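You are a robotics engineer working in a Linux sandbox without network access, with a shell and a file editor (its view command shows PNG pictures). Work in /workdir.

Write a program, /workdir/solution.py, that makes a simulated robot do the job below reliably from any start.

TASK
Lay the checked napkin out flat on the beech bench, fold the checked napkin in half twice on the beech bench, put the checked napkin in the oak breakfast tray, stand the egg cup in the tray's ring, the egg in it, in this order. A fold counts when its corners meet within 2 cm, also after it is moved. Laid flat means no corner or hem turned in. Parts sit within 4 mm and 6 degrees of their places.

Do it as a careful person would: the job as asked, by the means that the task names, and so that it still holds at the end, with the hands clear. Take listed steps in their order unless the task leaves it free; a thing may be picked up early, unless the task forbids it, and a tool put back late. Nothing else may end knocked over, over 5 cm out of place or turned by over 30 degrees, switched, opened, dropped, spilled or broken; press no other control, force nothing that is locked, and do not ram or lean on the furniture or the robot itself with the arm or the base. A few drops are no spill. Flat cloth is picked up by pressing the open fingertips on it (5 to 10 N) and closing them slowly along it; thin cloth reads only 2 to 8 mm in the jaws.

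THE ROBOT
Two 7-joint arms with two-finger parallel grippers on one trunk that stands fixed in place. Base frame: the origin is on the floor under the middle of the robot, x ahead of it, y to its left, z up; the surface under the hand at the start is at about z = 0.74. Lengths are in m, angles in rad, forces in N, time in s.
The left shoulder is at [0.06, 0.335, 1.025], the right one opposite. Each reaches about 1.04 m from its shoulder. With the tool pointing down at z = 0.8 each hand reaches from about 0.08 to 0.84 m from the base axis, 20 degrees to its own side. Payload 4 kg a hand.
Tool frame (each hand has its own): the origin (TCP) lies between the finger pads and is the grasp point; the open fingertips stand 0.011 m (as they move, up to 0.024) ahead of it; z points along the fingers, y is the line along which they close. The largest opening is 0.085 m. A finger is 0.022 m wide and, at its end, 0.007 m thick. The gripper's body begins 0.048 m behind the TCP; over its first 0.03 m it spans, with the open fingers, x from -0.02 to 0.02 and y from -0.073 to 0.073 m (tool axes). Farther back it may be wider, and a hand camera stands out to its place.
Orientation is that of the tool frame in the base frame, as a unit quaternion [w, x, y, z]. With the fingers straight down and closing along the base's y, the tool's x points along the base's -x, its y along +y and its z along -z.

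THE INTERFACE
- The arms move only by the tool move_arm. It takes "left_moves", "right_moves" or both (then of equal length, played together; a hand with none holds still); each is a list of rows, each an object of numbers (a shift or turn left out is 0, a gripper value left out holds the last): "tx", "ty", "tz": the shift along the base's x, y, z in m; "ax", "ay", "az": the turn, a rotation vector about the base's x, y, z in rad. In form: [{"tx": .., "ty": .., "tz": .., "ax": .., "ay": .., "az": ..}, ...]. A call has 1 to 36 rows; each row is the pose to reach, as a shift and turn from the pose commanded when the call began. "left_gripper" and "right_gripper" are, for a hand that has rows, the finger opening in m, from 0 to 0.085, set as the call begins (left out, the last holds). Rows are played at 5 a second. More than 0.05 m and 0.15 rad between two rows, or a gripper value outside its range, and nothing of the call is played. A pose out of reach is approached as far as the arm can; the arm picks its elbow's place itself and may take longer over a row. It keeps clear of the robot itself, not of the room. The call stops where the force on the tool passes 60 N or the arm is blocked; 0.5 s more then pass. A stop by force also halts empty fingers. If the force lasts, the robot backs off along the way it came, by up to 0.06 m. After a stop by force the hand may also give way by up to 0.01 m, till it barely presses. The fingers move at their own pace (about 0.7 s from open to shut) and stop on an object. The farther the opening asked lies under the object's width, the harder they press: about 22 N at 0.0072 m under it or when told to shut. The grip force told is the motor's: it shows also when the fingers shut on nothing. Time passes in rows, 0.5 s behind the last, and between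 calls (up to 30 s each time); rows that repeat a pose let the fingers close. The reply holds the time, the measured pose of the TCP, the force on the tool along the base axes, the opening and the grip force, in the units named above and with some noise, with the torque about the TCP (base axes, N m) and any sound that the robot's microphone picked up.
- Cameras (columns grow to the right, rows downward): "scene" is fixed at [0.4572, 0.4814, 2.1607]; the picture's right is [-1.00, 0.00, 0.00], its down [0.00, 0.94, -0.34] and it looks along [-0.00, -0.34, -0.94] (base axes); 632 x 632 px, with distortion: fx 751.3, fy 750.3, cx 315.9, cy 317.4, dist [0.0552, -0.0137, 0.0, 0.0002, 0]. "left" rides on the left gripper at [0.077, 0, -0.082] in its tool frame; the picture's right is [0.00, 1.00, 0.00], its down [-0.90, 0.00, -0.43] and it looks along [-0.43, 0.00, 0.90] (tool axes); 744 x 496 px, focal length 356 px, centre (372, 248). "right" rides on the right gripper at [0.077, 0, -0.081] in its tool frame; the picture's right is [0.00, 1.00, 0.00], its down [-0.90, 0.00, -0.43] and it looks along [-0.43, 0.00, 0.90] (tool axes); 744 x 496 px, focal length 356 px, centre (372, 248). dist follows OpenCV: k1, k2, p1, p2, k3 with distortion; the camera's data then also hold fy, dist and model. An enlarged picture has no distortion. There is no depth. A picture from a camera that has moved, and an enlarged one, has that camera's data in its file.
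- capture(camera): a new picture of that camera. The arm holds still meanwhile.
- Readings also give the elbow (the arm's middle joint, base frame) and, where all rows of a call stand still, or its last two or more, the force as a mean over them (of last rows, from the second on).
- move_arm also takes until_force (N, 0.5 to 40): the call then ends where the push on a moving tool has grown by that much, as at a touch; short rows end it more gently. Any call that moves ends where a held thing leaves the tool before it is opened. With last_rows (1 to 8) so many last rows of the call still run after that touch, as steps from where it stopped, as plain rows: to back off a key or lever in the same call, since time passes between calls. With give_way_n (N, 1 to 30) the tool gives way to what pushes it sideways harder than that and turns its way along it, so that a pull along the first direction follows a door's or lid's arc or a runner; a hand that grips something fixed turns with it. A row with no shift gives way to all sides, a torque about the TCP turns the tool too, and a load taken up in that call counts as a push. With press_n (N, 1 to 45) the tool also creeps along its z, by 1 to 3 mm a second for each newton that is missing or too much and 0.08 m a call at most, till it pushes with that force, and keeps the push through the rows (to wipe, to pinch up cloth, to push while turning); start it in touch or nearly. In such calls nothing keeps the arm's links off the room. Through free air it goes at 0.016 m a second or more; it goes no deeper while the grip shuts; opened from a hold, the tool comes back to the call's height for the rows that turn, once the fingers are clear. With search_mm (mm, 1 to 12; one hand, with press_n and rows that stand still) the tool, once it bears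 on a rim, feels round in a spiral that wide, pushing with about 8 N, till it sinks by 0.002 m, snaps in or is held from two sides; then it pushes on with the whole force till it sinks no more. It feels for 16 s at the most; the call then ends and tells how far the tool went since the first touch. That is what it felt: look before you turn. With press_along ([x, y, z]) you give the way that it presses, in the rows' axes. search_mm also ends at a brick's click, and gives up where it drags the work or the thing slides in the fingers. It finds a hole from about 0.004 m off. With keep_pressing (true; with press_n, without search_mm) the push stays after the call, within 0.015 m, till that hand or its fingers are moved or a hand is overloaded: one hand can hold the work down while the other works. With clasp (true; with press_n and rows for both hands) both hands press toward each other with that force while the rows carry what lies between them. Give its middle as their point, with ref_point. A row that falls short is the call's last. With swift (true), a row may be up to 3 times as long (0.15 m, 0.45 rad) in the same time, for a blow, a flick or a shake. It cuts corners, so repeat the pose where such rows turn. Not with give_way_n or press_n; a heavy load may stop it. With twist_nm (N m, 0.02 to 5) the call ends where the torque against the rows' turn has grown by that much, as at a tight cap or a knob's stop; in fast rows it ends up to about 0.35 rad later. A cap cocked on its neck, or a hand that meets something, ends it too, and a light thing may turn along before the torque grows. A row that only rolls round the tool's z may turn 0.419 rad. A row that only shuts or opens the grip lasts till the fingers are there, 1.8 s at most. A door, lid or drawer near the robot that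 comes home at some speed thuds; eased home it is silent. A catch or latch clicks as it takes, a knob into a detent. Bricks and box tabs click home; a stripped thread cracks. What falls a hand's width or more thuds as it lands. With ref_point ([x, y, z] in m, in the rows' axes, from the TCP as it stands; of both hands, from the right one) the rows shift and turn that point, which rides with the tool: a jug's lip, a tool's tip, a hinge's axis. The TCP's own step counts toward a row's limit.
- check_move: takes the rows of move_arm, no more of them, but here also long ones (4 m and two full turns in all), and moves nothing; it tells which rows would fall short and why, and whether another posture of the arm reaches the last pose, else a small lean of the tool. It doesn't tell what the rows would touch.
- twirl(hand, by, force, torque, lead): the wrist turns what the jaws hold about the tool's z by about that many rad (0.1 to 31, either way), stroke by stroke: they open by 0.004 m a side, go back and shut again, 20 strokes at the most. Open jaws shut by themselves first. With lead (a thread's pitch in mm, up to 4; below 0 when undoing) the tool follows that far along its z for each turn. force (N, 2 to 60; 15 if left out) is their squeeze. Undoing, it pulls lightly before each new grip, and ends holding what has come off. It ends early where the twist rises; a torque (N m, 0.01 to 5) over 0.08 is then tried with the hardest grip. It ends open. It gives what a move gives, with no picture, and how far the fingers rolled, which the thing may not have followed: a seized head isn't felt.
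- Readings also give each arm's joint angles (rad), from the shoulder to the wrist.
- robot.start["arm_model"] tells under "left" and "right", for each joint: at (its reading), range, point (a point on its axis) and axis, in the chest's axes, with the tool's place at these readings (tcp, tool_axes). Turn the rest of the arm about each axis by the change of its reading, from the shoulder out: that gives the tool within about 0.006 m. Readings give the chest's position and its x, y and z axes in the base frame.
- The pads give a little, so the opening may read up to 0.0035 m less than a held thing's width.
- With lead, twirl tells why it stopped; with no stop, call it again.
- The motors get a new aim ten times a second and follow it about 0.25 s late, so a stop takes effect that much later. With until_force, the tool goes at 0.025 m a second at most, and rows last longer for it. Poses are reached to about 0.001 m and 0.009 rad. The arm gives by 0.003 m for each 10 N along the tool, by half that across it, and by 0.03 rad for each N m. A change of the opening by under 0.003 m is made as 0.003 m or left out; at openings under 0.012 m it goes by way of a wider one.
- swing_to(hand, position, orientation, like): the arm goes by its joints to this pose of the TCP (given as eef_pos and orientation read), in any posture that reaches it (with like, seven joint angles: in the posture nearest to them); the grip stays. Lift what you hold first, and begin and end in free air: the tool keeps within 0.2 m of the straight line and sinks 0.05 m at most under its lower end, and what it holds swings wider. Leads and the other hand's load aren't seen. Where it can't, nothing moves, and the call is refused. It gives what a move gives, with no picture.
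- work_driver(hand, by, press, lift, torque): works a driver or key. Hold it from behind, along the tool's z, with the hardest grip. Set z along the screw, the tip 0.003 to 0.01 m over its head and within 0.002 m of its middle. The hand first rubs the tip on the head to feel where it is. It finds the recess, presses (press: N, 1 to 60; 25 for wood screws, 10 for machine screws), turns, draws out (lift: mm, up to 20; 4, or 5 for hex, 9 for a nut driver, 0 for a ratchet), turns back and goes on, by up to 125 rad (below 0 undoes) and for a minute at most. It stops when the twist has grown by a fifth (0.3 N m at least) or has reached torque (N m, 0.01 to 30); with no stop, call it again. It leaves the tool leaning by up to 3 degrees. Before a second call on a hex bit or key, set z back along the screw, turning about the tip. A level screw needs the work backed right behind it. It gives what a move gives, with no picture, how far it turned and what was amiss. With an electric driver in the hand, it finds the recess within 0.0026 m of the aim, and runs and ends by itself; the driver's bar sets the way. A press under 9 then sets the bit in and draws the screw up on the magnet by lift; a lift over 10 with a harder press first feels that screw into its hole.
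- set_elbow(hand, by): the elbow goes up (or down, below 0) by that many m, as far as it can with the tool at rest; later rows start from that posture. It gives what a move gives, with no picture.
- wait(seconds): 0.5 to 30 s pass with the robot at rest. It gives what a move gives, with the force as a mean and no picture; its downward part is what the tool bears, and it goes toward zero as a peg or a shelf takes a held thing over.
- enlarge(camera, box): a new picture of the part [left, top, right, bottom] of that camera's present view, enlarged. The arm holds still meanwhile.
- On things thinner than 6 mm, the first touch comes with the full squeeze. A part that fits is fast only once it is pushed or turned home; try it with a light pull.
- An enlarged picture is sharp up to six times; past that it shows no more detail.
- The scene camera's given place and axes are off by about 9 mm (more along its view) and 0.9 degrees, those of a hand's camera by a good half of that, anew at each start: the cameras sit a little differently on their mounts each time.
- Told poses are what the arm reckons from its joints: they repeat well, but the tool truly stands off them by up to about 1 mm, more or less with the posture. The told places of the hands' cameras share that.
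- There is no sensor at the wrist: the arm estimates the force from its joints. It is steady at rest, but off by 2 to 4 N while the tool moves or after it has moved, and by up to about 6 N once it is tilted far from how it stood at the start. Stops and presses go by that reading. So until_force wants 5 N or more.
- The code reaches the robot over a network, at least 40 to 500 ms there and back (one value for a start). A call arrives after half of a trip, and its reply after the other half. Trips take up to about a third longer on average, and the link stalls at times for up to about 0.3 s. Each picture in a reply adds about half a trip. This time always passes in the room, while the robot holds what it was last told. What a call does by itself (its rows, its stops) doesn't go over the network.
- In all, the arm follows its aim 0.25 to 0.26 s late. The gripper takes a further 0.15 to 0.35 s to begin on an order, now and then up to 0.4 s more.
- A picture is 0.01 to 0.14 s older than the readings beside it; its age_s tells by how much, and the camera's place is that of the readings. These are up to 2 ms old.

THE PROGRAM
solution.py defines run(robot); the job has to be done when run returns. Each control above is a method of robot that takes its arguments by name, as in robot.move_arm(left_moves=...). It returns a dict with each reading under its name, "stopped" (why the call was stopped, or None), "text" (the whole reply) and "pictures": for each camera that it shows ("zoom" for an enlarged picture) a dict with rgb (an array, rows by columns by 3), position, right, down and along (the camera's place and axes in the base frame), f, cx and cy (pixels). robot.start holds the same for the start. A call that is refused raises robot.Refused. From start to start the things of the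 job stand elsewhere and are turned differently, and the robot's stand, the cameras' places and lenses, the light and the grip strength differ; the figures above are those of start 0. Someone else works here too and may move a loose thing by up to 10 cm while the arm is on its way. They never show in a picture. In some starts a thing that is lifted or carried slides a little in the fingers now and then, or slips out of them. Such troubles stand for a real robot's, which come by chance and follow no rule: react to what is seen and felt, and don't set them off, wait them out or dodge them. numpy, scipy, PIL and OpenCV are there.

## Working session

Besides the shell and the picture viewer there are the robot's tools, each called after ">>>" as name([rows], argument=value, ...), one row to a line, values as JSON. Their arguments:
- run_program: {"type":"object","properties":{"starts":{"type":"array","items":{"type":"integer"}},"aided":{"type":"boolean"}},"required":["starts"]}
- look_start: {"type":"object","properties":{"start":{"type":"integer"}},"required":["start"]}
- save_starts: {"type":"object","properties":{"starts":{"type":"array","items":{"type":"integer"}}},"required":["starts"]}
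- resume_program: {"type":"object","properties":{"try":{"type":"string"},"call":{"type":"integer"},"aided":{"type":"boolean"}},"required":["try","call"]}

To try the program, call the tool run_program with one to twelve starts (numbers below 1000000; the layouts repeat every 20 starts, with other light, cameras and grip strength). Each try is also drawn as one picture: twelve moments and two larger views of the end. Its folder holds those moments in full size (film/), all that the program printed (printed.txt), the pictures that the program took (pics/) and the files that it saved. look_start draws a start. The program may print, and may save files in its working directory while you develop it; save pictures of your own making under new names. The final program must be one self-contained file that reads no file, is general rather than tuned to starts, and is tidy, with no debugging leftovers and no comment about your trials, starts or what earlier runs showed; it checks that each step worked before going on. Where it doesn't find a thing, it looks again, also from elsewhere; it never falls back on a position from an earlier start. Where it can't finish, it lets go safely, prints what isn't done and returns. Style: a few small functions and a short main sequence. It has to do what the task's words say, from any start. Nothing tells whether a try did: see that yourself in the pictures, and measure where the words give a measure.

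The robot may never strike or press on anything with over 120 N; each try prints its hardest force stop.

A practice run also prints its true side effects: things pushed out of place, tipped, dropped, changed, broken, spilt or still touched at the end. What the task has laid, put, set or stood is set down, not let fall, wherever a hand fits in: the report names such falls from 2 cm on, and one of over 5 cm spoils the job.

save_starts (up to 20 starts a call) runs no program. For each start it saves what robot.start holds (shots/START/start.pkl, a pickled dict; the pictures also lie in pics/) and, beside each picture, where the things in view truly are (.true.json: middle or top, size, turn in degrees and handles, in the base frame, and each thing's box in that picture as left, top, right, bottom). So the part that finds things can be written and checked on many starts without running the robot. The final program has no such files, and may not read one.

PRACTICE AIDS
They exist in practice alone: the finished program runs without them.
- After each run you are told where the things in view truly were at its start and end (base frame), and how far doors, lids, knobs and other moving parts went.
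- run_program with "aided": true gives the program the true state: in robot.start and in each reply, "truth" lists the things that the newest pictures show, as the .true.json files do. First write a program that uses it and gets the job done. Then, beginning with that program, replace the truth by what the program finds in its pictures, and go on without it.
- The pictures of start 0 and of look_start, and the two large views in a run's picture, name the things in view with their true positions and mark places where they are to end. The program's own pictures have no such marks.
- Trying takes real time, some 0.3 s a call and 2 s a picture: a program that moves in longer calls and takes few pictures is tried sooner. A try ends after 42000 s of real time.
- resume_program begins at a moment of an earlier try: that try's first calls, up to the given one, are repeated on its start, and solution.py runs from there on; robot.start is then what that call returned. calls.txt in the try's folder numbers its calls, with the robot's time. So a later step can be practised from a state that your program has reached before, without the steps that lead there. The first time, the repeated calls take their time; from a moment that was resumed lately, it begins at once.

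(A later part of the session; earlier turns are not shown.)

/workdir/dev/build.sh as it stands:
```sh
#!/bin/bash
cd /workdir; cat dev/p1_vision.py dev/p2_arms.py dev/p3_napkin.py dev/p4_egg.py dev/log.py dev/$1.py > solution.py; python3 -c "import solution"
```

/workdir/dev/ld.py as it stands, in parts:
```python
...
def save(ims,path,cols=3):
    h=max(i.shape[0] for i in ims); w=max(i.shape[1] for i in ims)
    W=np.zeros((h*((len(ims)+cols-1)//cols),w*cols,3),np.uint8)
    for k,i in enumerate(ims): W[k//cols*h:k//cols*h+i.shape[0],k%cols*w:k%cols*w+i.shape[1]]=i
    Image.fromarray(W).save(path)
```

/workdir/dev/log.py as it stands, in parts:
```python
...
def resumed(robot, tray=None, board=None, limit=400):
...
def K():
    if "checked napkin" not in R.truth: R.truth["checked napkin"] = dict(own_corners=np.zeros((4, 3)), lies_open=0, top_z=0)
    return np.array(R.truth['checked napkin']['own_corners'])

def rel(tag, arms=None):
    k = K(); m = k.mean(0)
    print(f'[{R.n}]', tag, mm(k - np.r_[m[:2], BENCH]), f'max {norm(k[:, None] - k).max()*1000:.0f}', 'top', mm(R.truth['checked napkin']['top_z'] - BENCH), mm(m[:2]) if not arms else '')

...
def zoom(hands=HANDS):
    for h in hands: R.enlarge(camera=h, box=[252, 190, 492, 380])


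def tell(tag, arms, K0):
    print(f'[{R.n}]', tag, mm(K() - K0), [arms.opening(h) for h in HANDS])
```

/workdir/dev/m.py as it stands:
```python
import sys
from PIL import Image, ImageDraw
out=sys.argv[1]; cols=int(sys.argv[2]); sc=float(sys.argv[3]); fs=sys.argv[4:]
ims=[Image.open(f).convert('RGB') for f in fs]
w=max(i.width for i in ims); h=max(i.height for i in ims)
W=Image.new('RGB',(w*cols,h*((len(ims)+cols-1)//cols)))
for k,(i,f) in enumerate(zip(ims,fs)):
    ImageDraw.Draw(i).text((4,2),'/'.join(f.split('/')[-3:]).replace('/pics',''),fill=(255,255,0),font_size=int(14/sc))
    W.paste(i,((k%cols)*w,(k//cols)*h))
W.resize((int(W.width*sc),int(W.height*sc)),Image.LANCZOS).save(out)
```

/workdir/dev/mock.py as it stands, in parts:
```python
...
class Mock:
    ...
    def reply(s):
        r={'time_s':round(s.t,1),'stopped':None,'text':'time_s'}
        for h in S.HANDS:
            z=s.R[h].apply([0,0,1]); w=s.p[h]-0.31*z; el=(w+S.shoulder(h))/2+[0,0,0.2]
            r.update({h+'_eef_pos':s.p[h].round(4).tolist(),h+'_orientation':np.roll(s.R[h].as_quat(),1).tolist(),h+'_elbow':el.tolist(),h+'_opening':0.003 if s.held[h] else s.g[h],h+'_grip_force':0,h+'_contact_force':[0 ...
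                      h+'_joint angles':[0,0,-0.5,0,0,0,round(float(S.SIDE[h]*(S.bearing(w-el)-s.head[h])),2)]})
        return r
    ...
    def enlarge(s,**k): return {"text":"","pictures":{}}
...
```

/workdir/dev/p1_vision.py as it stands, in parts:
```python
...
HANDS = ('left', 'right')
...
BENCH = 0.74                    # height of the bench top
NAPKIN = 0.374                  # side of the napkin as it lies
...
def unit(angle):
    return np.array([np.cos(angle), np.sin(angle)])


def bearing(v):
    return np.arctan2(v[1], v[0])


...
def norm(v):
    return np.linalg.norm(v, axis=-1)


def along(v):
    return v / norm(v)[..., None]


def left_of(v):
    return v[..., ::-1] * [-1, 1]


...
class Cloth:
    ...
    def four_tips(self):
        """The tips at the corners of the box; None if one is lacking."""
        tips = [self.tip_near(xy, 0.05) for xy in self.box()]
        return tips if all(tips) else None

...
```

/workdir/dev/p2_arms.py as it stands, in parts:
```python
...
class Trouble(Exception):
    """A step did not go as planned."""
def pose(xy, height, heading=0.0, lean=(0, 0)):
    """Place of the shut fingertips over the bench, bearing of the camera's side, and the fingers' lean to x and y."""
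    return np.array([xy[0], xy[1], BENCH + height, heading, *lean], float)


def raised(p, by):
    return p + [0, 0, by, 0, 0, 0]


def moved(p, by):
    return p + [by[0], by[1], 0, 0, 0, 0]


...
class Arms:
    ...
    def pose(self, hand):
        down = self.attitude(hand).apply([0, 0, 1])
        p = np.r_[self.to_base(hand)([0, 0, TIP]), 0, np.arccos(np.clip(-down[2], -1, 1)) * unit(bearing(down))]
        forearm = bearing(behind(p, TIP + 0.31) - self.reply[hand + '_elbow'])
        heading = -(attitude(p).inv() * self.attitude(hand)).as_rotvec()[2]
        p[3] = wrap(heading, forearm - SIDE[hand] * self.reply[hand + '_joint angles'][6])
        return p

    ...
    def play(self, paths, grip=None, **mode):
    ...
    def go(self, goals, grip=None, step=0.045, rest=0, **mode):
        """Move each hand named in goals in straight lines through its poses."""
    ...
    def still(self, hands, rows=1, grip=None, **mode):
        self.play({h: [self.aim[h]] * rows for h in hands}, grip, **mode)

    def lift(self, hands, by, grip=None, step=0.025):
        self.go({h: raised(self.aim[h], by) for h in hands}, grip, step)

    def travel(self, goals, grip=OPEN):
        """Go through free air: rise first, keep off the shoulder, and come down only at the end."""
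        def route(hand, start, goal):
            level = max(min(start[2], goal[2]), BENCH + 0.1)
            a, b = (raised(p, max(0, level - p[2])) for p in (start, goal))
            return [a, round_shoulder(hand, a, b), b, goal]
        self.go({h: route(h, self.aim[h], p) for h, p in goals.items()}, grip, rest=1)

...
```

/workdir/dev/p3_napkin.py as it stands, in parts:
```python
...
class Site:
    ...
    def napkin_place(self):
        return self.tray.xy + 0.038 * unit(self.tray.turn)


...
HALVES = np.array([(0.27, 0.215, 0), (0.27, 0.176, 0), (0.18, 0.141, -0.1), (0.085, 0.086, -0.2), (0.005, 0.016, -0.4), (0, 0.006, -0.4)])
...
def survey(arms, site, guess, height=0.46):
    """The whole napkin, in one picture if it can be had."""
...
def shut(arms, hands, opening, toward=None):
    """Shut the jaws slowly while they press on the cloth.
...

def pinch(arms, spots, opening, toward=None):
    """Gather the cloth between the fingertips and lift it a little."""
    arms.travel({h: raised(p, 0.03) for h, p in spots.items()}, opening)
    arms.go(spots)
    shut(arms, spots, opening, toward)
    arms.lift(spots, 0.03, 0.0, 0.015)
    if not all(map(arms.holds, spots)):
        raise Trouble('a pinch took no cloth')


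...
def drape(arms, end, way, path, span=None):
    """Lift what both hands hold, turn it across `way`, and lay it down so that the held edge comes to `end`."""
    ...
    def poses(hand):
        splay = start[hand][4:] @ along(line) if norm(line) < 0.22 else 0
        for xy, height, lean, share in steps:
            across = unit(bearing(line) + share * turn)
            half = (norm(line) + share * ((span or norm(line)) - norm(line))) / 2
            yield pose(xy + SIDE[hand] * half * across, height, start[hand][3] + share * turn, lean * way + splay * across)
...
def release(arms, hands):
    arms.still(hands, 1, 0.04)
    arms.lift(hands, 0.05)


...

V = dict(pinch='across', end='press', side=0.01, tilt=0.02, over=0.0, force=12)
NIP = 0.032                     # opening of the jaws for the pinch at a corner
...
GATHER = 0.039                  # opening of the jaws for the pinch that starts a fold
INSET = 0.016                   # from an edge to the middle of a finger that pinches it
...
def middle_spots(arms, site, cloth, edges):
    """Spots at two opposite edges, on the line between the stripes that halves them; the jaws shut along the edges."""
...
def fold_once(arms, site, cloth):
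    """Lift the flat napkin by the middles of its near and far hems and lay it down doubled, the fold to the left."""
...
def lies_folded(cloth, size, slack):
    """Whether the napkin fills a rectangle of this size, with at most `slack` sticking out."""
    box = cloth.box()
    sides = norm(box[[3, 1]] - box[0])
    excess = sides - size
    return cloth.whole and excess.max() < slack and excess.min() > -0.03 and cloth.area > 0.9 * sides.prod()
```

```bash
cd /workdir; for r in 028 029 030 031 043 046 047 048 050 051 053 055 056 057 058 059; do echo == $r; grep -v "fold 1\|seen 0\|^site\|pinch 1" runs/${r}_start14/printed.txt | cut -c1-120 | tail -6; done
```

```text
== 028
0.012 [[1, 9], [-1, -4], [-2, -4], [2, 7]] [(0.0115, 0.7648, 7.1, [0.05, -0.12]), (0.0129, 0.7654, 8.1, [0.14, 0.2])]
shut [[3, 6], [-1, -4], [-2, -3], [5, 4]] [(0.0032, 0.7656, 2.0, [0.3, 0.15]), (0.0021, 0.7679, -0.3, [-0.05, 0.26])]
up [[5, 11], [-2, -8], [-2, -2], [7, 4]] [(0.0021, 0.7951, -0.4, [0.28, -0.07]), (0.0021, 0.7979, -0.7, [0.26, 0.14])]
[33] t=188.4 survey [[381, 19, 749], [358, 87, 749], [450, 86, 741], [503, -31, 741]] sides [132, 72, 92, 128] max 187 0
   seen whole=True area=0.298 tips=[([378, 21], 0.9), ([500, -28], 0.92), ([596, 59], 0.29), ([514, 222], 0.05), ([357, 
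[33] t=188.4 fold 2 [423, 40, 745] [[-42, -21, 4], [-65, 47, 4], [27, 46, -4], [80, -71, -4]] max 187 0.3 0.789 
== 029
0.018 [[4, 30], [-4, -34], [-5, -33], [4, 29]] [(0.0175, 0.7656, 4.0, [0.28, 0.08]), (0.0175, 0.7668, 0.9, [0.17, 0.24])
0.005 [[4, 32], [4, -38], [4, -36], [5, 30]] [(0.0038, 0.7657, 4.8, [0.09, -0.01]), (0.0105, 0.7666, 2.6, [0.14, 0.28])]
up [[3, 40], [2, -45], [3, -37], [4, 39]] [(0.0035, 0.7944, -1.8, [0.1, 0.16]), (0.0101, 0.7963, -1.1, [0.15, 0.18])]
[31] t=185.3 survey [[367, 31, 747], [348, 77, 741], [441, -4, 746], [452, 11, 747]] sides [87, 50, 123, 19] max 123 0.2
   seen whole=True area=0.249 tips=[([349, 231], 0.92), ([366, 34], 0.9), ([533, 35], 0.35), ([533, 213], 0.04)] sides=[
[31] t=185.3 fold 2 [402, 29, 745] [[-35, 2, 2], [-54, 48, -4], [39, -33, 1], [50, -18, 2]] max 123 0.26 0.792 
== 030
0.008 [[-1, 6], [-1, -6], [-2, -5], [-1, 7]] [(0.0088, 0.7649, 8.0, [0.26, -0.2]), (0.008, 0.7657, 5.9, [0.2, 0.28])]
0.0 [[-2, 7], [-1, -8], [-2, -7], [-1, 9]] [(0.0032, 0.7646, 6.7, [0.45, 0.25]), (0.0021, 0.7655, 7.5, [0.17, 0.23])]
up [[-1, 10], [0, -11], [-1, -7], [0, 7]] [(0.0028, 0.7907, -0.8, [0.13, 0.0]), (0.0021, 0.7919, -0.2, [0.15, 0.3])]
[30] t=179.9 survey [[369, 16, 750], [353, 88, 744], [452, 109, 742], [434, 21, 745]] sides [65, 74, 101, 90] max 125 0.
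   seen whole=True area=0.284 tips=[([344, 225], 0.53), ([366, 18], 0.89), ([549, 43], 0.63), ([522, 235], 0.1)] sides=[
[30] t=179.9 fold 2 [402, 58, 745] [[-33, -42, 5], [-49, 30, -1], [50, 50, -3], [32, -37, 0]] max 125 0.29 0.793 
== 031
0.018 [[-1, 20], [-4, -20], [-4, -20], [-1, 19]] [(0.0175, 0.7662, 8.0, [-0.05, -0.14]), (0.0171, 0.7668, 8.7, [0.18, 0.
0.0 [[1, 29], [-16, -32], [-16, -31], [1, 25]] [(0.0032, 0.7661, 8.0, [-0.31, -0.06]), (0.0035, 0.7664, 10.0, [0.24, 0.2
up [[10, 24], [-20, -38], [-20, -37], [11, 20]] [(0.0028, 0.791, -1.0, [-0.09, -0.11]), (0.0032, 0.7924, -0.7, [0.21, 0.
[40] t=187.1 survey [[365, 18, 753], [339, 46, 746], [338, 33, 745], [378, 5, 742]] sides [21, 39, 13, 49] max 57 0.28 0
   seen whole=True area=0.274 tips=[([371, 218], 0.27), ([336, 40], 0.06), ([553, 32], 0.1), ([529, 213], 0.6)] sides=[1
[40] t=187.1 fold 2 [355, 26, 746] [[10, -8, 6], [-16, 20, -1], [-17, 8, -2], [23, -20, -5]] max 57 0.28 0.757 
== 043
0.25 0.008
0.026 [[0 8] [-1 -8] [-2 -7] [0 8]] [(0.0259, 0.7656), (0.0255, 0.7676)]
0.013 [[0 14] [0 -13] [0 -11] [0 14]] [(0.0133, 0.766), (0.0133, 0.768)]
0.0 [[0 19] [0 -17] [1 -14] [0 19]] [(0.0046, 0.7659), (0.0032, 0.7678)]
up [[-1 22] [0 -20] [1 -15] [0 22]] [(0.0046, 0.7916), (0.0021, 0.7932)]
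[25] fold 2 [416, 3, 744] [[-63 18 6] [-41 29 -2] [32 -15 -3] [72 -33 0]] max 144 0.3 0.774 
== 046
rolled [[-1 4] [0 -3] [-1 -3] [0 4]] [(0.0395, 0.7642), (0.0399, 0.7637)]
0.026 [[0 8] [3 -8] [3 -7] [1 9]] [(0.0269, 0.7653), (0.0252, 0.7649)]
0.013 [[1 16] [4 -14] [4 -12] [1 16]] [(0.0133, 0.7661), (0.0133, 0.7654)]
0.0 [[3 21] [6 -19] [5 -14] [3 21]] [(0.0038, 0.7658), (0.0018, 0.7652)]
up [[4 20] [6 -21] [7 -13] [4 20]] [(0.0035, 0.7903), (0.0018, 0.791)]
[27] fold 2 [408, 24, 745] [[-40 -5 4] [-45 13 4] [70 26 -4] [16 -34 -4]] max 117 0.27 0.775 
== 047
down [[0 0] [0 0] [0 0] [0 0]] [(0.0395, 0.7643), (0.0399, 0.7649)]
0.026 [[5 2] [4 -1] [4 -1] [5 2]] [(0.0259, 0.7652), (0.0273, 0.7654)]
0.013 [[10 4] [9 -4] [8 -4] [10 4]] [(0.0133, 0.7657), (0.014, 0.7656)]
0.0 [[15 9] [11 -7] [11 -7] [15 9]] [(0.0046, 0.7656), (0.0053, 0.7653)]
up [[18 7] [12 -7] [11 -7] [18 8]] [(0.0046, 0.7901), (0.0021, 0.7911)]
[26] fold 2 [375, 32, 747] [[-29 -10 2] [-46 40 2] [21 -6 -6] [54 -24 4]] max 119 0.26 0.784 
== 048
down [[0 0] [0 0] [0 0] [0 0]] [(0.0399, 0.7642), (0.0395, 0.7635)]
0.026 [[1 3] [6 -1] [6 -1] [2 2]] [(0.0259, 0.7653), (0.0269, 0.7646)]
0.013 [[4 8] [4 -13] [0 -15] [5 7]] [(0.0133, 0.7657), (0.0133, 0.7651)]
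0.0 [[11 10] [3 -18] [-2 -21] [11 9]] [(0.0046, 0.7658), (0.0024, 0.7654)]
up [[13 10] [2 -19] [-3 -22] [13 10]] [(0.0046, 0.7889), (0.0024, 0.7902)]
[26] fold 2 [327, 57, 746] [[9 -34 3] [-19 33 1] [-19 26 0] [30 -25 -6]] max 76 0.28 0.772 
== 050
0.0 [[2 35] [7 -32] [9 -22] [7 25]] [0.0024, 0.0032]
up [[4 38] [3 -37] [7 -25] [8 29]] [0.0024, 0.0032]
[21] drape [360, -90, 783] [[-11 -8 8] [-3 2 13] [5 4 -10] [9 2 -11]] max 29 0.05 0.975 [0.0024, 0.0032]
[23] drape [361, 23, 748] [[-10 3 9] [-2 24 1] [5 -13 -7] [6 -15 -2]] max 40 0.25 0.772 [0.0024, 0.0032]
[26] drape [361, 23, 748] [[-10 3 9] [-2 24 1] [5 -13 -7] [6 -15 -2]] max 40 0.26 0.77 [0.0403, 0.0403]
[28] fold 2 [361, 23, 748] [[-10 3 9] [-2 24 1] [5 -13 -7] [6 -15 -2]] max 40 0.26 0.77 
== 051
0.0 [[-7 36] [2 -27] [2 -26] [-2 29]] [0.0063, 0.0066]
up [[-14 40] [-3 -35] [0 -27] [-3 29]] [0.0028, 0.0024]
[21] drape [398, -83, 768] [[-64 -22 27] [-43 -4 25] [64 25 -27] [42 1 -27]] max 147 0.09 0.967 [0.0028, 0.0024]
[23] drape [396, 24, 750] [[-60 8 -2] [-48 40 -8] [60 -12 -9] [48 -37 19]] max 126 0.26 0.77 [0.0032, 0.0024]
[26] drape [397, 23, 749] [[-59 9 0] [-48 41 -6] [59 -11 -8] [49 -38 15]] max 127 0.28 0.771 [0.0399, 0.0403]
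[28] fold 2 [397, 23, 749] [[-59 9 0] [-48 41 -6] [59 -11 -8] [49 -38 15]] max 127 0.28 0.771 
== 053
variant 1 0.0065 0.039 0.2 0.011
0.013 [[0 13] [1 -6] [4 -4] [0 13]] [0.0136, 0.0129]
0.0 [[-1 18] [-2 -14] [4 -9] [-1 18]] [0.0046, 0.0018]
up [[1 18] [-5 -18] [4 -10] [0 18]] [0.0046, 0.0018]
[38] drape [407, -82, 758] [[-49 -19 14] [-38 -3 20] [60 39 -17] [26 -16 -17]] max 127 0.08 0.959 [0.0046, 0.0018]
[43] fold 2 [416, 9, 744] [[-57 -1 6] [-47 18 -2] [50 32 -3] [54 -48 -3]] max 121 0.28 0.78 
== 055
unloaded [[1 17] [3 -13] [8 -5] [8 7]] [(0.0021, 14.2), (0.0024, 3.2)] 0.756
again [[1 17] [3 -13] [8 -5] [8 7]] [(0.0021, 14.2), (0.0024, 3.0)] 0.756
again 0 [[1 17] [3 -13] [8 -5] [8 7]] [(0.0021, 14.1), (0.0024, 3.6)] 0.756
up [[1 23] [0 -20] [8 -7] [10 12]] [(0.0021, 13.9), (0.0024, 2.9)] 0.782
[30] drape [392, -97, 758] [[-39 -5 13] [-31 4 20] [8 44 -17] [62 -42 -17]] max 111 0.1 0.958 [0.0021, 0.0024]
[35] fold 2 [392, -14, 746] [[-37 23 7] [-32 29 1] [11 -19 -5] [59 -34 -5]] max 112 0.31 0.77 
== 056
unloaded [[-6 23] [6 -12] [8 -5] [6 8]] [(0.0021, 10.0), (0.0028, 3.9)] 0.757
again [[-6 23] [6 -12] [8 -5] [6 8]] [(0.0021, 9.6), (0.0028, 3.6)] 0.757
again 0 [[-6 23] [6 -12] [8 -5] [6 8]] [(0.0021, 10.3), (0.0028, 4.1)] 0.757
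up [[-4 23] [1 -19] [7 -7] [7 9]] [(0.0021, 9.8), (0.0018, 28.1)] 0.781
[30] drape [410, -81, 759] [[-65 -14 17] [-48 -5 18] [58 71 -18] [56 -51 -18]] max 154 0.11 0.958 [0.0021, 0.0018]
[35] fold 2 [415, 5, 744] [[-66 6 6] [-44 15 -1] [31 41 -2] [79 -62 -3]] max 160 0.31 0.775 
== 057
0.026 [[20 11] [24 -7] [24 -7] [20 11]] [(0.0262, 0.4), (0.0259, 1.6)] 0.754
0.013 [[37 16] [42 -14] [46 -7] [37 15]] [(0.0123, 0.4), (0.0129, 0.9)] 0.759
0.0 [[53 20] [57 -18] [62 -8] [54 18]] [(0.0028, 27.8), (0.0021, 23.5)] 0.76
up [[56 22] [58 -21] [63 -10] [57 20]] [(0.0028, 27.7), (0.0021, 23.6)] 0.783
[26] drape [391, -82, 761] [[-44 -19 14] [-38 13 24] [49 29 -20] [35 -23 -20]] max 110 0.07 0.961 [0.0028, 0.0021]
[31] fold 2 [401, -7, 746] [[-51 16 5] [-51 32 2] [66 -21 -5] [37 -28 -3]] max 129 0.28 0.773 
== 058
variant 1 (0.039, 0.05, 0.014, 1, 5, 0.01, 8)
drawn [[4 4] [6 -3] [6 -2] [4 4]] [(0.0399, 1.3), (0.0395, 0.4)] 0.749
0.0 [[54 20] [56 -18] [56 -16] [53 20]] [(0.0038, 8.4), (0.0028, 4.6)] 0.759
up [[58 21] [56 -21] [56 -18] [59 20]] [(0.0038, 7.6), (0.0024, 3.8)] 0.783
[19] drape [393, -87, 760] [[-44 -16 14] [-39 -1 23] [46 38 -19] [38 -21 -19]] max 110 0.07 0.961 [0.0038, 0.0024]
[24] fold 2 [408, -1, 746] [[-57 8 5] [-57 26 2] [79 7 -5] [36 -42 -4]] max 138 0.29 0.769 
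== 059
0.026 [[-1 6] [4 -1] [4 -2] [-1 7]] [(0.0262, 1.9), (0.0269, 2.2)] 0.754
0.013 [[-1 13] [2 -9] [3 -10] [-2 13]] [(0.0136, 1.2), (0.0129, 1.7)] 0.76
0.0 [[4 14] [2 -12] [3 -13] [1 15]] [(0.0049, 4.7), (0.0021, 7.7)] 0.761
up [[6 13] [2 -12] [2 -13] [3 14]] [(0.0046, 3.8), (0.0021, 7.2)] 0.782
[31] drape [396, -84, 758] [[-40 -22 15] [-29 -3 20] [31 40 -17] [38 -15 -17]] max 100 0.09 0.958 [0.0046, 0.0021]
[36] fold 2 [407, -6, 745] [[-50 14 7] [-41 17 1] [31 6 -4] [60 -36 -4]] max 121 0.29 0.772 
```

```bash
cd /workdir; sed -n '/folding the napkin/,$p' dev/p3_v2.py | sed -n '34,120p'; sed -n '/^def run/,$p' runs/070_start114/solution.py; cat dev/x10.py
```

```text
def fold_once(arms, site, cloth):
    """Lift the flat napkin by the middles of two hems and lay it down doubled, the fold at the far side."""
    near_left, near_right, far_right, far_left = cloth.four_tips()
    pinch(arms, middle_spots(arms, site, cloth, {'left': (far_left, near_left), 'right': (near_right, far_right)})[0], GATHER)
    drape(arms, np.array([site.napkin_place()[0] + NAPKIN / 4, site.y]), unit(0), HALVES)


def fold_again(arms, site, cloth):
    """Lift the doubled napkin by the middles of its fold and of its lower hem, and lay it down doubled again.

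    A pinch at the open side takes only the upper layer, so the left hand first draws that one back.
    """
    near_left, near_right, far_right, far_left = cloth.four_tips()
    spots, to_red = middle_spots(arms, site, cloth, {'left': (far_right, far_left), 'right': (near_left, near_right)})
    fold, hem = spots['left'], spots['right']
    inward = along(fold[:2] - hem[:2])
    upper = pose(fold[:2] - 0.06 * inward, 0.006, fold[3], -0.25 * inward)
    arms.go({'left': raised(upper, 0.11), 'right': moved(arms.aim['right'], -0.04 * inward)})
    pinch(arms, {'left': upper}, 0.029)
    arms.go({'left': raised(moved(upper, 0.015 * inward), 0.041)}, step=0.02, rest=1)
    view = see_napkin(arms.look('right'), hem[:2], 0.13)
    if view is None:
        raise Trouble('the napkin is not where it was')
    lower_hem = trued(view, np.r_[hem[:4], -0.03 * inward], to_red, COVER - 0.011, (0.003, 0.015))
    pinch(arms, {'right': lower_hem}, GATHER, rise=0.004)
    arms.go({'left': moved(upper, 0.005 * inward)}, step=0.02)
    arms.still(['left'], 1, GATHER)
    pinch(arms, {'left': fold}, GATHER, rise=0.004)
    arms.lift(HANDS, 0.026, step=0.015)
    drape(arms, np.array([site.napkin_place()[0], min(site.y + 0.15, 0.24)]), unit(np.pi / 2), HALVES)


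def lies_folded(cloth, length, slack):
    """Whether the napkin fills a rectangle half its side deep and `length` wide, with at most `slack` sticking out."""
    box = cloth.box()
    sides = norm(box[[1, 3]] - box[0])
    excess = sides - (length, NAPKIN / 2)
    return cloth.whole and excess.max() < slack and excess.min() > -0.012 and cloth.area > 0.92 * sides.prod()
def run(robot):
    arms, site = resumed(robot, (0.398, 0.372, 0.0), (0.302, -0.287, -0.14))
    cloth = see_napkin(arms.look('left'), (0.45, 0.03), 0.3)
    nl, nr, fr, fl = cloth.four_tips(); K0 = K()
    spots = middle_spots(arms, site, cloth, {'left': (fr, fl), 'right': (nl, nr)})
    C, H = spots['left'], spots['right']; inward = along(C[:2] - H[:2]); hem = H[:2] - INSET * inward
    pin, o = 0.035, 0.041
    def at(tilt, shift=0): return pose(hem + (pin - o / 2 + shift) * inward, 0.004, np.pi / 2 + bearing(inward), tilt * inward)
    arms.go({'left': raised(moved(C, 0.03 * inward), 0.15), 'right': raised(at(0), 0.03)}, o)
    for shift, tilts in ((-0.05, (-0.04, 0, 0.04)), (0, (0, 0.03, 0.06, 0.09))):
        for tilt in tilts:
            arms.go({'right': [raised(arms.aim['right'], 0.006), raised(at(tilt, shift), 0.004), at(tilt, shift)]}); arms.still(['right'], 6, press_n=12)
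            p = arms.pose('right'); print(shift, tilt, 'z', round((p[2] - BENCH) * 1000, 2), 'lean', p[4:].round(3), arms.reply['right_moment'], arms.reply['right_contact_force'], arms.opening('right'))
    arms.go({'right': [raised(arms.aim['right'], 0.006), raised(at(0.05), 0.004), at(0.05)]})
    sweep(arms, {'right': inward}, o, 12, zoomed=True); zoom(['right']); tell('shut', arms, K0)
    a = arms.aim['right']; a = pose(a, 0.012, a[3], 0.45 * inward)
    arms.go({'right': a}, step=0.015)
    arms.go({'left': [raised(C, 0.03), C]}, GATHER); shut(arms, ['left'], GATHER)
    arms.go({h: np.r_[p[:2], BENCH + 0.035, p[3:]] for h, p in arms.aim.items()}, 0.0, step=0.015); zoom(); tell('up', arms, K0)
    go = arms.go
    def told(*a, **kw):
        go(*a, **kw); arms.look('right'); R.enlarge(camera='scene', box=[230, 150, 430, 350]); rel('drape', arms); arms.go = go
    arms.go = told
    drape(arms, np.array([site.napkin_place()[0] + 0.01, site.y + 0.14]), unit(np.pi / 2), HALVES + [0, 0.01, 0] * (HALVES[:, :1] > 0.05)); zoom(); rel('down')
    release(arms, HANDS)
    arms.look_at(np.array([0.44, 0.08]), 0.2); rel('fold 2')

def retake(arms, holds, v):
    way = unit(np.pi); o = 0.036
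    arms.travel({h: raised(p, 0.07) for h, p in holds.items()}); zoom()
    if v == 0:
        arms.go({h: raised(p, 0.03) for h, p in holds.items()}, o); arms.go({h: raised(p, -0.001) for h, p in holds.items()}, step=0.015)
        for g in (0.018, 0): arms.still(HANDS, 1, g)
    else:
        spots = {h: moved(p, 0.008 * way) - [0, 0, 0.001, 0, *(0.12 * way)] for h, p in holds.items()}
        arms.go({h: raised(p, 0.03) for h, p in spots.items()}, o); arms.go(spots, step=0.015)
        shut(arms, HANDS, o, {h: -way for h in HANDS})
    arms.lift(HANDS, 0.02, 0.0, 0.01); zoom(); rel(f'retaken {v}', arms)
    if not all(map(arms.holds, HANDS)): raise Trouble('missed')

def spreadness(tag, cloth):
    k = K(); b = cloth.box(); s = norm(b[[3, 1]] - b[0])
    pairs = sorted(norm(k[:, None] - k)[np.triu_indices(4, 1)] * 1000)
    print(f'  {tag} box {(s * 1000).round()} fill {cloth.area / s.prod():.2f} at {b.mean(0).round(3)} pairs {np.round(pairs[:2] if pairs[-1] > 200 else pairs[-1:]).astype(int).tolist()}', str(((k - k.mean(0)) * 1000).round().astype(int).tolist()).replace(', ', ' '), R.truth['checked napkin']['top_z'])

def run(robot):
    arms = Arms(begin(robot, 370)); site = Site(arms)
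    L = [80, 81, 82, 89, 90, 94, 87, 102, 114, 101, 110, 100]; k = L.index(START) if START in L else 0
    V['pinch'], V['end'] = [('across', 'press'), ('across', 'lean'), ('diag', 'press'), ('along', 'press')][k % 4]
    V['bare'], V['roll'] = [(0.007, 0.25), (0.009, 0.2), (0.006, 0.3)][k % 3]
    print('variant', *V.values())
    folds, steps, view, n = 0, [], (np.array([0.6, site.y - 0.3]), 0.46), k // 2
    try:
        while True:
            cloth = survey(arms, site, *view)
            if folds: spreadness(f'FOLD {folds}', cloth)
            try:
                if folds >= 2:
                    if norm(K()[:, None] - K()).max() > 0.07: return
                    n += 1; retake(arms, holds, n % 2); folds += 1
                    if folds % 2:
                        ahead = -unit(site.tray.turn); end = site.napkin_place() + 0.072 * ahead; view = (site.napkin_place(), 0.24)
                        drape(arms, end, ahead, SHORT * [1, 1, 0] + [0, 0.006, 0])
                    else:
                        view = ((site.near + 0.14, site.y + 0.04), 0.24)
                        drape(arms, np.array([site.near + 0.06, site.y + 0.04]), unit(np.pi), HALVES * [1, 1, 0] + [0, 0.0, 0])
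                    holds = dict(arms.aim); release(arms, HANDS)
                elif folds == 1 and lies_folded(cloth, (NAPKIN, NAPKIN / 2), 0.02) and cloth.four_tips():
                    holds = fold_again(arms, site, cloth); folds, view = 2, ((site.near + 0.14, site.y + 0.04), 0.24)
                elif lies_flat(cloth):
                    folds, view = 1, (site.middle + (0, 0.03), 0.36); fold_once(arms, site, cloth)
                else:
                    folds, view = 0, (site.middle, 0.46); spread(arms, site, cloth, steps); print('  ', steps[-1])
            except Trouble as trouble:
                print('TROUBLE', trouble); set_down(arms, site)
                if folds >= 2: return
    except (Trouble, SystemError) as e: print('END', e)
```

```bash
cd /workdir; python3 - <<'E'
s=open('dev/p3_napkin.py').read()
a=s.index("def fold_once("); b=s.index("def lies_folded(")
new='''def fold_once(arms, site, cloth):
    """Lift the flat napkin by the middles of two hems and lay it down doubled, the fold at the far side."""
    near_left, near_right, far_right, far_left = cloth.four_tips()
    pinch(arms, middle_spots(arms, site, cloth, {'left': (far_left, near_left), 'right': (near_right, far_right)}), GATHER)
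    drape(arms, np.array([site.napkin_place()[0] + NAPKIN / 4, site.y]), unit(0), HALVES)
    release(arms, HANDS)


PIN = 0.04                      # from an edge to the finger that pins the cloth while the other sweeps that edge in


def nip(arms, hand, edge, inward, heading, tilt, force=14, pin=PIN):
    """Take every layer at an edge: the inner finger pins the layers, the outer one sweeps their edge in."""
    opening = pin + 0.007
    p = pose(edge + (pin - opening / 2) * inward, 0.004, heading, tilt * inward)
    arms.travel({hand: raised(p, 0.03)}, opening)
    arms.go({hand: p})
    arms.still([hand], 4, press_n=force)
    for share, shift in ((1, 0.05), (0.8, 0.1), (0.6, 0.1), (0.4, 0.1), (0.2, 0.1), (0, 0.05)):
        arms.play({hand: [moved(arms.aim[hand], shift * opening * inward)]}, share * opening, press_n=force)


def fold_again(arms, site, cloth):
    """Lift the doubled napkin by the middles of its fold and of its two hems, and lay it down doubled again."""
    near_left, near_right, far_right, far_left = cloth.four_tips()
    spots = middle_spots(arms, site, cloth, {'left': (far_right, far_left), 'right': (near_left, near_right)})
    fold, inward = spots['left'], along(spots['left'][:2] - spots['right'][:2])
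    way = left_of(inward); K0 = K()
    arms.go({'left': raised(moved(fold, 0.03 * inward), 0.15)})
    nip(arms, 'right', spots['right'][:2] - INSET * inward - V['shift'] * way, inward, bearing(way), V['tilt'], V['force'])
    zoom(['right']); tell('nip', arms, K0)
    arms.go({'right': pose(arms.aim['right'], 0.012, bearing(way), V['splay'] * inward)}, 0.0, step=0.015)
    pinch(arms, {'left': fold}, GATHER, 0.008)
    arms.lift(HANDS, 0.022, step=0.015); zoom(); tell('up', arms, K0)
    if not all(map(arms.holds, HANDS)):
        raise Trouble('a pinch took no cloth')
    drape(arms, np.array([site.napkin_place()[0] + 0.012, min(site.y + 0.12, 0.17)]), unit(np.pi / 2), HALVES * [1, 1, V['lean'] / 0.4] + [0, V['high'], 0] * (HALVES[:, :1] > 0.05))
    zoom(['right']); rel('down', arms)
    release(arms, HANDS)


'''
s=s[:a]+new+s[b:]
s=s.replace("def pinch(arms, spots, opening, toward=None):","def pinch(arms, spots, opening, rise=0.03):").replace("shut(arms, spots, opening, toward)\n    arms.lift(spots, 0.03, 0.0, 0.015)","shut(arms, spots, opening)\n    arms.lift(spots, rise, 0.0, 0.015)")
s=s.replace("""    if not all(map(arms.holds, HANDS)):
        raise Trouble('the napkin slipped')
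    arms.go({h: list(poses(h))[4:]""","""    if V.get('hang'): R.enlarge(camera='scene', box=[230, 150, 430, 350]); rel('hangs', arms)
    if not all(map(arms.holds, HANDS)):
        raise Trouble('the napkin slipped')
    arms.go({h: list(poses(h))[4:]""")
s=s.replace("over=0.0, force=12)","force=14, shift=0.024, splay=0.45, lean=0.4, high=0.01)")
open('dev/p3_napkin.py','w').write(s)
E
cat > dev/x13.py <<'E'

SITES = {100: ((0.5, 0.323, 0.007), (0.404, -0.342, 0)), 89: ((0.455, 0.277, 0.007), (0.342, -0.404, -0.04)), 114: ((0.398, 0.372, 0), (0.302, -0.287, -0.14))}
def run(robot):
    import os
    arms, site = resumed(robot, *SITES.get(int(os.getcwd().split('start')[-1]), ()))
    V.update(tilt=0.03, force=14)
    cloth = survey(arms, site, site.middle, 0.46)
    if cloth.area > 0.8 * NAPKIN ** 2:
        fold_once(arms, site, cloth)
        cloth = survey(arms, site, np.array([site.napkin_place()[0], site.y]), 0.36)
    rel('fold 1'); V['hang'] = 1
    fold_again(arms, site, cloth)
    cloth = survey(arms, site, np.array([site.napkin_place()[0], site.y + 0.03]), 0.24); rel('fold 2')
E
dev/build.sh x13; python3 dev/mock.py 1 2>&1 | tail -3
```

```text
    r = getattr(s.r, name)(**k); s.n += 1; s.t = r.get('time_s') or s.t
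        ~~~~~~~^^^^^^^^^^^
AttributeError: 'Mock' object has no attribute 'wait'
```

>>> resume_program(try="065_start114", call=61, aided=true)

```text
start 114: the program ran to its end; ended at 247 s after 54 calls; force stops 0; side effects: none; picture: runs/078_start114/film.png
truly, at the start (base frame, m): checked napkin middle [0.579, -0.349, 0.758], its own corners [[0.608, -0.276, 0.745], [0.68, -0.346, 0.743], [0.608, -0.473, 0.741], [0.411, -0.302, 0.741]], 30% lying open; beech bench top [0.585, 0.19, 0.74], turned -90.0 degrees; oak breakfast tray top [0.443, 0.37, 0.746], turned -90.0 degrees; egg cup middle [0.299, -0.333, 0.771], turned -8.0 degrees; boiled egg middle [0.312, -0.244, 0.777], turned -8.0 degrees; egg board middle [0.305, -0.288, 0.752], turned -8.0 degrees; oak breakfast tray middle [0.405, 0.37, 0.751], turned -90.0 degrees
truly, at the end (base frame, m): checked napkin middle [0.425, 0.098, 0.745], its own corners [[0.309, 0.056, 0.742], [0.325, 0.033, 0.741], [0.328, 0.03, 0.741], [0.307, 0.055, 0.741]], 25% lying open; beech bench top [0.585, 0.19, 0.74], turned -90.0 degrees; oak breakfast tray top [0.443, 0.37, 0.746], turned -90.0 degrees; egg cup middle [0.299, -0.333, 0.771], turned -8.0 degrees; boiled egg middle [0.312, -0.244, 0.777], turned -8.0 degrees; egg board middle [0.305, -0.288, 0.752], turned -8.0 degrees; oak breakfast tray middle [0.405, 0.37, 0.751], turned -90.0 degrees
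[5] t=155 seen 0.99 m0.75 [380 374 374 373] h0.74 | 1.0 [366 372 374 376] 0.75 [21] t=191 seen 0.50 [21] fold 1 [1 -186 1|-1 191 3|0 186 1|2 -191 1] max 382 top 6 [358 29]
[35] nip [-2 14 0|-3 -7 0|-2 -4 1|-2 12 0] [0.0853, 0.0088]
[46] up [17 13 1|14 -12 0|14 -10 1|17 12 0] [0.0035, 0.004]
[48] hangs [-14 -30 125|13 28 64|15 22 65|-14 -21 109] max 88 top 240 
[50] down [-8 13 2|7 -11 1|10 -13 1|-10 13 1] max 33 top 35 
[54] t=247 seen 0.25 [54] fold 2 [-8 13 2|8 -10 1|11 -13 1|-10 12 1] max 33 top 41 [317 44]
```

>>> resume_program(try="065_start100", call=100, aided=true)

```text
start 100: the program ran to its end; ended at 315 s after 54 calls; force stops 0; side effects: none; picture: runs/079_start100/film.png
truly, at the start (base frame, m): checked napkin middle [0.657, -0.38, 0.758], its own corners [[0.707, -0.352, 0.74], [0.75, -0.432, 0.742], [0.629, -0.442, 0.74], [0.566, -0.248, 0.741]], 27% lying open; beech bench top [0.685, 0.14, 0.74], turned -90.0 degrees; oak breakfast tray top [0.543, 0.32, 0.746], turned -90.0 degrees; egg cup middle [0.405, -0.386, 0.771], turned 0.0 degrees; boiled egg middle [0.405, -0.296, 0.777], turned 0.0 degrees; egg board middle [0.405, -0.341, 0.752], turned 0.0 degrees; oak breakfast tray middle [0.505, 0.32, 0.751], turned -90.0 degrees
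truly, at the end (base frame, m): checked napkin middle [0.521, 0.041, 0.745], its own corners [[0.401, -0.001, 0.744], [0.43, -0.035, 0.741], [0.431, -0.047, 0.741], [0.402, 0.008, 0.742]], 27% lying open; beech bench top [0.685, 0.14, 0.74], turned -90.0 degrees; oak breakfast tray top [0.543, 0.32, 0.746], turned -90.0 degrees; egg cup middle [0.405, -0.386, 0.771], turned 0.0 degrees; boiled egg middle [0.405, -0.296, 0.777], turned 0.0 degrees; oak breakfast tray middle [0.505, 0.32, 0.751], turned -90.0 degrees; egg board middle [0.405, -0.341, 0.752], turned 0.0 degrees
[5] t=227 seen 0.99 m0.83 [369 378 374 373] h0.80 | 1.0 [377 370 375 374] 0.745 [21] t=261 seen 0.50 [21] fold 1 [1 -186 6|-1 187 2|-1 188 1|1 -188 2] max 376 top 7 [460 -27]
[35] nip [-6 22 0|-2 -10 1|-2 -6 0|-6 22 -1] [0.0847, 0.0041]
[46] up [12 21 0|12 -15 1|12 -11 0|12 22 -1] [0.0024, 0.0029]
[48] hangs [-20 -33 124|18 31 61|17 29 54|-16 -28 119] max 101 top 243 
[50] down [-14 19 4|13 -17 1|13 -30 1|-13 28 1] max 64 top 37 
[54] t=314 seen 0.27 [54] fold 2 [-15 18 4|14 -16 1|15 -28 1|-14 27 2] max 62 top 45 [416 -19]
```

```bash
cd /workdir; python3 dev/m.py /tmp/a.png 6 0.36 $(ls runs/078_start114/pics/*zoom*.png | grep -v true) $(ls runs/078_start114/pics/*.png | tail -1) $(ls runs/079_start100/pics/*zoom*.png | grep -v true) $(ls runs/079_start100/pics/*.png | tail -1) 2>&1 | tail -3; grep -n "capture" runs/078_start114/calls.txt | tail -9 | cut -c1-80;  grep -n "capture" runs/079_start100/calls.txt | tail -9 | cut -c1-80
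```

```text
63:63 152.2 s capture
64:64 152.5 s capture
66:66 154.9 s capture
68:68 159.5 s capture
69:69 159.8 s capture
82:82 190.9 s capture
84:84 197.6 s capture
85:85 197.8 s capture
115:115 246.8 s capture
102:102 225.3 s capture
103:103 225.4 s capture
105:105 227.5 s capture
107:107 231.7 s capture
108:108 231.9 s capture
121:121 261.2 s capture
123:123 267.5 s capture
124:124 267.6 s capture
154:154 314.5 s capture
```

View /tmp/a.png

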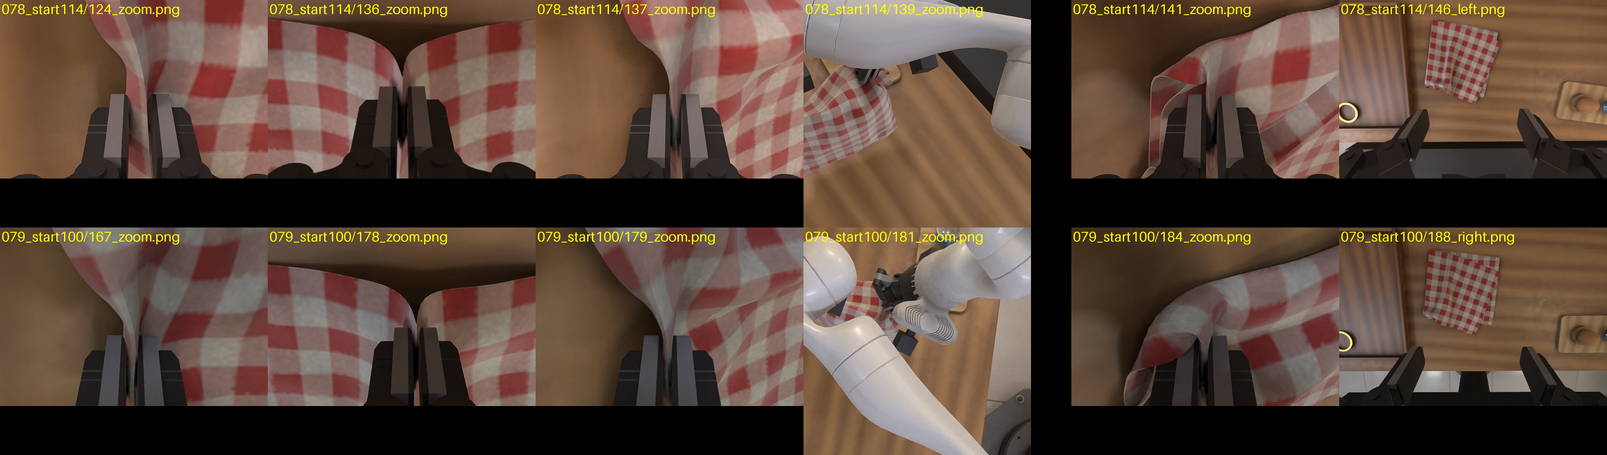

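```bash
cd /workdir; python3 - <<'E'
from PIL import Image
ims=[Image.open(f'runs/{r}_start14/film.png') for r in ('061','052','054')]
print(ims[0].size)
w,h=ims[0].size
W=Image.new('RGB',(w*3//2, int(h*0.42)//2*2//2))
for k,i in enumerate(ims): W.paste(i.crop((0,int(h*0.58),w,h)).resize((w//2,int(h*0.42)//2)),(k*w//2,0))
W.save('/tmp/a.png'); print(W.size)
E
ls runs/079_start100 runs/079_start100/film; sed -n '/^def run/,$p' runs/054_start14/solution.py | head -50
```

```text
(1280, 1000)
(1920, 210)
runs/079_start100:
calls.txt
film
film.png
log.txt
pics
printed.txt
solution.py

runs/079_start100/film:
00_0s.png
01_19s.png
02_42s.png
03_61s.png
04_84s.png
05_102s.png
06_134s.png
07_163s.png
08_196s.png
09_232s.png
10_275s.png
11_315s.png
def run(robot):
    arms, site = resumed(robot, (0.403, 0.373, -0.007), (0.309, -0.287, -0.147)); k = slot()
    v = {0: (0.011, 0.075, 0.2, 0.013), 1: (0.015, 0.095, 0.15, 0.014)}[k]; print('variant', k, v)
    cloth = see_napkin(arms.look('left'), (0.46, 0.03), 0.3)
    nl, nr, fr, fl = cloth.four_tips()
    grab(arms, middle_spots(arms, cloth, {'left': (fr, fl), 'right': (nl, nr)}, 0.016), *v)
    go = arms.go
    def told(*a, **kw):
        go(*a, **kw); arms.look('right'); rel('drape', arms); arms.go = go
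    arms.go = told
    drape(arms, np.array([site.napkin_place()[0], site.y + 0.15]), unit(np.pi / 2), HALVES)
    arms.look_at(np.array([0.44, 0.1]), 0.22); rel('fold 2')
```

View /tmp/a.png

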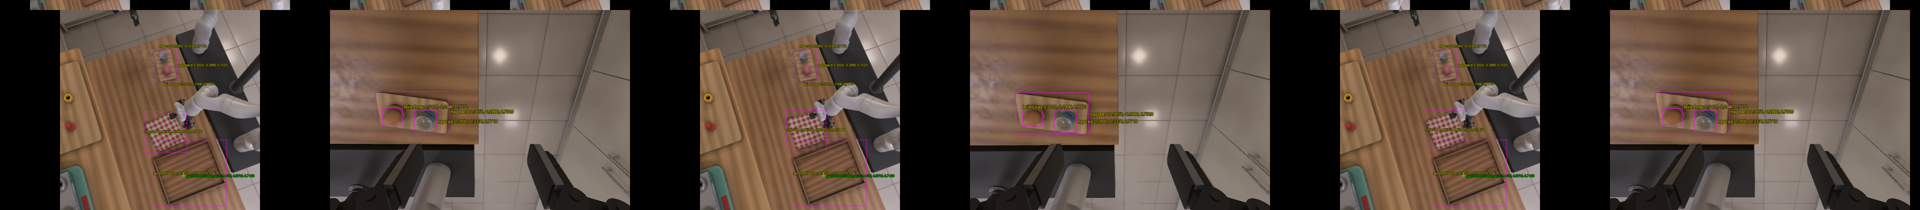

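```bash
cd /workdir; cat > dev/x14.py <<'E'

SITES = {100: ((0.5, 0.323, 0.007), (0.404, -0.342, 0)), 89: ((0.455, 0.277, 0.007), (0.342, -0.404, -0.04)), 114: ((0.398, 0.372, 0), (0.302, -0.287, -0.14))}
def run(robot):
    import os
    arms, site = resumed(robot, *SITES.get(int(os.getcwd().split('start')[-1]), ()))
    for last in (0.004, 0.003, 0.0, 0.004):
        cloth = survey(arms, site, np.array([site.napkin_place()[0], site.y]), 0.36); rel('fold 1')
        nl, nr, fr, fl = cloth.four_tips(); K0 = K()
        spots = middle_spots(arms, site, cloth, {'left': (fr, fl), 'right': (nl, nr)})
        arms.travel({h: raised(p, 0.03) for h, p in spots.items()}, GATHER); arms.go(spots)
        arms.still(HANDS, 4, press_n=9)
        for o in (0.026, 0.013): arms.still(HANDS, 1, o, press_n=9)
        arms.grip.update(left=0.0, right=last)
        arms.play({h: [arms.aim[h]] for h in HANDS}, press_n=9, left_gripper=0.0, right_gripper=last); zoom(['right']); tell(f'shut {last} {arms.reply["right_grip_force"]}', arms, K0)
        try:
            arms.lift(HANDS, 0.03, step=0.015); zoom(['right']); tell(f'up {arms.reply["right_grip_force"]}', arms, K0)
            arms.lift(HANDS, 0.05, step=0.015); zoom(['right']); tell(f'up {arms.reply["right_grip_force"]}', arms, K0)
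        except Trouble as t: print(t)
        d = (K() - K0)[:, :2]; far = norm(d[[0, 1]] - d[[3, 2]]).max()
        if far < 0.018 and arms.aim['right'][2] > BENCH + 0.07:
            V['hang'] = 1; arms.holds = lambda h: True
            drape(arms, np.array([site.napkin_place()[0], min(site.y + 0.12, 0.17)]), unit(np.pi / 2), HALVES)
            zoom(['right']); rel('down', arms); release(arms, HANDS)
            survey(arms, site, np.array([site.napkin_place()[0], site.y + 0.03]), 0.24); rel('fold 2')
            return
        print('lost'); return
E
dev/build.sh x14
```

```text
(no output)
```

>>> resume_program(try="078_start114", call=82, aided=true)

```text
start 114: the program ran to its end; ended at 240 s after 29 calls; force stops 0; side effects: none; picture: runs/080_start114/film.png
truly, at the start (base frame, m): checked napkin middle [0.579, -0.349, 0.758], its own corners [[0.608, -0.276, 0.745], [0.68, -0.346, 0.743], [0.608, -0.473, 0.741], [0.411, -0.302, 0.741]], 30% lying open; beech bench top [0.585, 0.19, 0.74], turned -90.0 degrees; oak breakfast tray top [0.443, 0.37, 0.746], turned -90.0 degrees; egg cup middle [0.299, -0.333, 0.771], turned -8.0 degrees; boiled egg middle [0.312, -0.244, 0.777], turned -8.0 degrees; egg board middle [0.305, -0.288, 0.752], turned -8.0 degrees; oak breakfast tray middle [0.405, 0.37, 0.751], turned -90.0 degrees
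truly, at the end (base frame, m): checked napkin middle [0.46, 0.058, 0.748], its own corners [[0.351, -0.02, 0.743], [0.352, -0.022, 0.741], [0.433, -0.015, 0.741], [0.456, -0.039, 0.746]], 29% lying open; beech bench top [0.585, 0.19, 0.74], turned -90.0 degrees; oak breakfast tray top [0.443, 0.37, 0.746], turned -90.0 degrees; egg cup middle [0.299, -0.333, 0.771], turned -8.0 degrees; boiled egg middle [0.312, -0.244, 0.777], turned -8.0 degrees; egg board middle [0.305, -0.288, 0.752], turned -8.0 degrees
[5] t=195 seen 0.50 [5] fold 1 [1 -186 1|-1 191 3|0 186 1|2 -191 1] max 382 top 6 [358 29]
[15] shut 0.004 2.6 [-2 19 0|1 -17 0|3 -12 1|-2 18 0] [0.004, 0.0035]
[17] up 0.2 [0 18 0|-3 -21 -1|2 -12 2|1 17 0] [0.004, 0.0027]
[19] up 0.1 [0 47 1|-4 -50 0|1 -41 1|0 47 0] [0.004, 0.0027]
[21] hangs [-45 -17 42|-44 -5 40|32 23 1|58 -2 1] max 112 top 229 
[23] down [-47 4 2|-46 2 1|35 9 1|57 -14 7] max 106 top 42 
[29] t=240 seen 0.28 [29] fold 2 [-47 4 3|-46 2 1|35 9 1|58 -15 6] max 107 top 40 [398 -24]
```

>>> resume_program(try="079_start100", call=121, aided=true)

```text
start 100: the program ran to its end; ended at 299 s after 27 calls; force stops 0; side effects: none; picture: runs/081_start100/film.png
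truly, at the start (base frame, m): checked napkin middle [0.657, -0.38, 0.758], its own corners [[0.707, -0.352, 0.74], [0.75, -0.432, 0.742], [0.629, -0.442, 0.74], [0.566, -0.248, 0.741]], 27% lying open; beech bench top [0.685, 0.14, 0.74], turned -90.0 degrees; oak breakfast tray top [0.543, 0.32, 0.746], turned -90.0 degrees; egg cup middle [0.405, -0.386, 0.771], turned 0.0 degrees; boiled egg middle [0.405, -0.296, 0.777], turned 0.0 degrees; egg board middle [0.405, -0.341, 0.752], turned 0.0 degrees; oak breakfast tray middle [0.505, 0.32, 0.751], turned -90.0 degrees
truly, at the end (base frame, m): checked napkin middle [0.533, 0.013, 0.743], its own corners [[0.442, -0.077, 0.746], [0.441, -0.066, 0.741], [0.449, -0.081, 0.741], [0.444, -0.08, 0.743]], 25% lying open; beech bench top [0.685, 0.14, 0.74], turned -90.0 degrees; oak breakfast tray top [0.543, 0.32, 0.746], turned -90.0 degrees; egg cup middle [0.405, -0.386, 0.771], turned 0.0 degrees; boiled egg middle [0.405, -0.296, 0.777], turned 0.0 degrees; oak breakfast tray middle [0.505, 0.32, 0.751], turned -90.0 degrees; egg board middle [0.405, -0.341, 0.752], turned 0.0 degrees
[5] t=264 seen 0.50 [5] fold 1 [1 -186 6|-1 187 2|-1 188 1|1 -188 2] max 376 top 7 [460 -27]
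[15] shut 0.004 3.5 [-2 19 0|5 -15 1|4 -15 0|-1 18 1] [0.0024, 0.0036]
[17] up 1.1 [-1 23 0|0 -18 1|-2 -18 0|-1 23 1] [0.0024, 0.0031]
[19] up 0.9 [-3 55 1|-4 -49 1|-5 -49 0|-3 55 1] [0.0024, 0.0031]
[21] hangs [-3 -10 46|-4 10 48|4 4 35|3 -5 39] max 20 top 230 
[23] down [-2 -1 6|-3 10 1|5 -5 1|0 -4 3] max 17 top 20 
[27] t=299 seen 0.26 [27] fold 2 [-2 -1 6|-3 10 1|5 -5 1|0 -4 3] max 17 top 19 [444 -76]
```

```bash
cd /workdir; python3 dev/m.py /tmp/a.png 6 0.42 $(ls runs/080_start114/pics/*zoom*.png | grep -v true) $(ls runs/080_start114/pics/*.png | tail -1) $(ls runs/081_start100/pics/*zoom*.png | grep -v true) $(ls runs/081_start100/pics/*.png | tail -1) 2>&1 | tail -3
```

```text
(no output)
```

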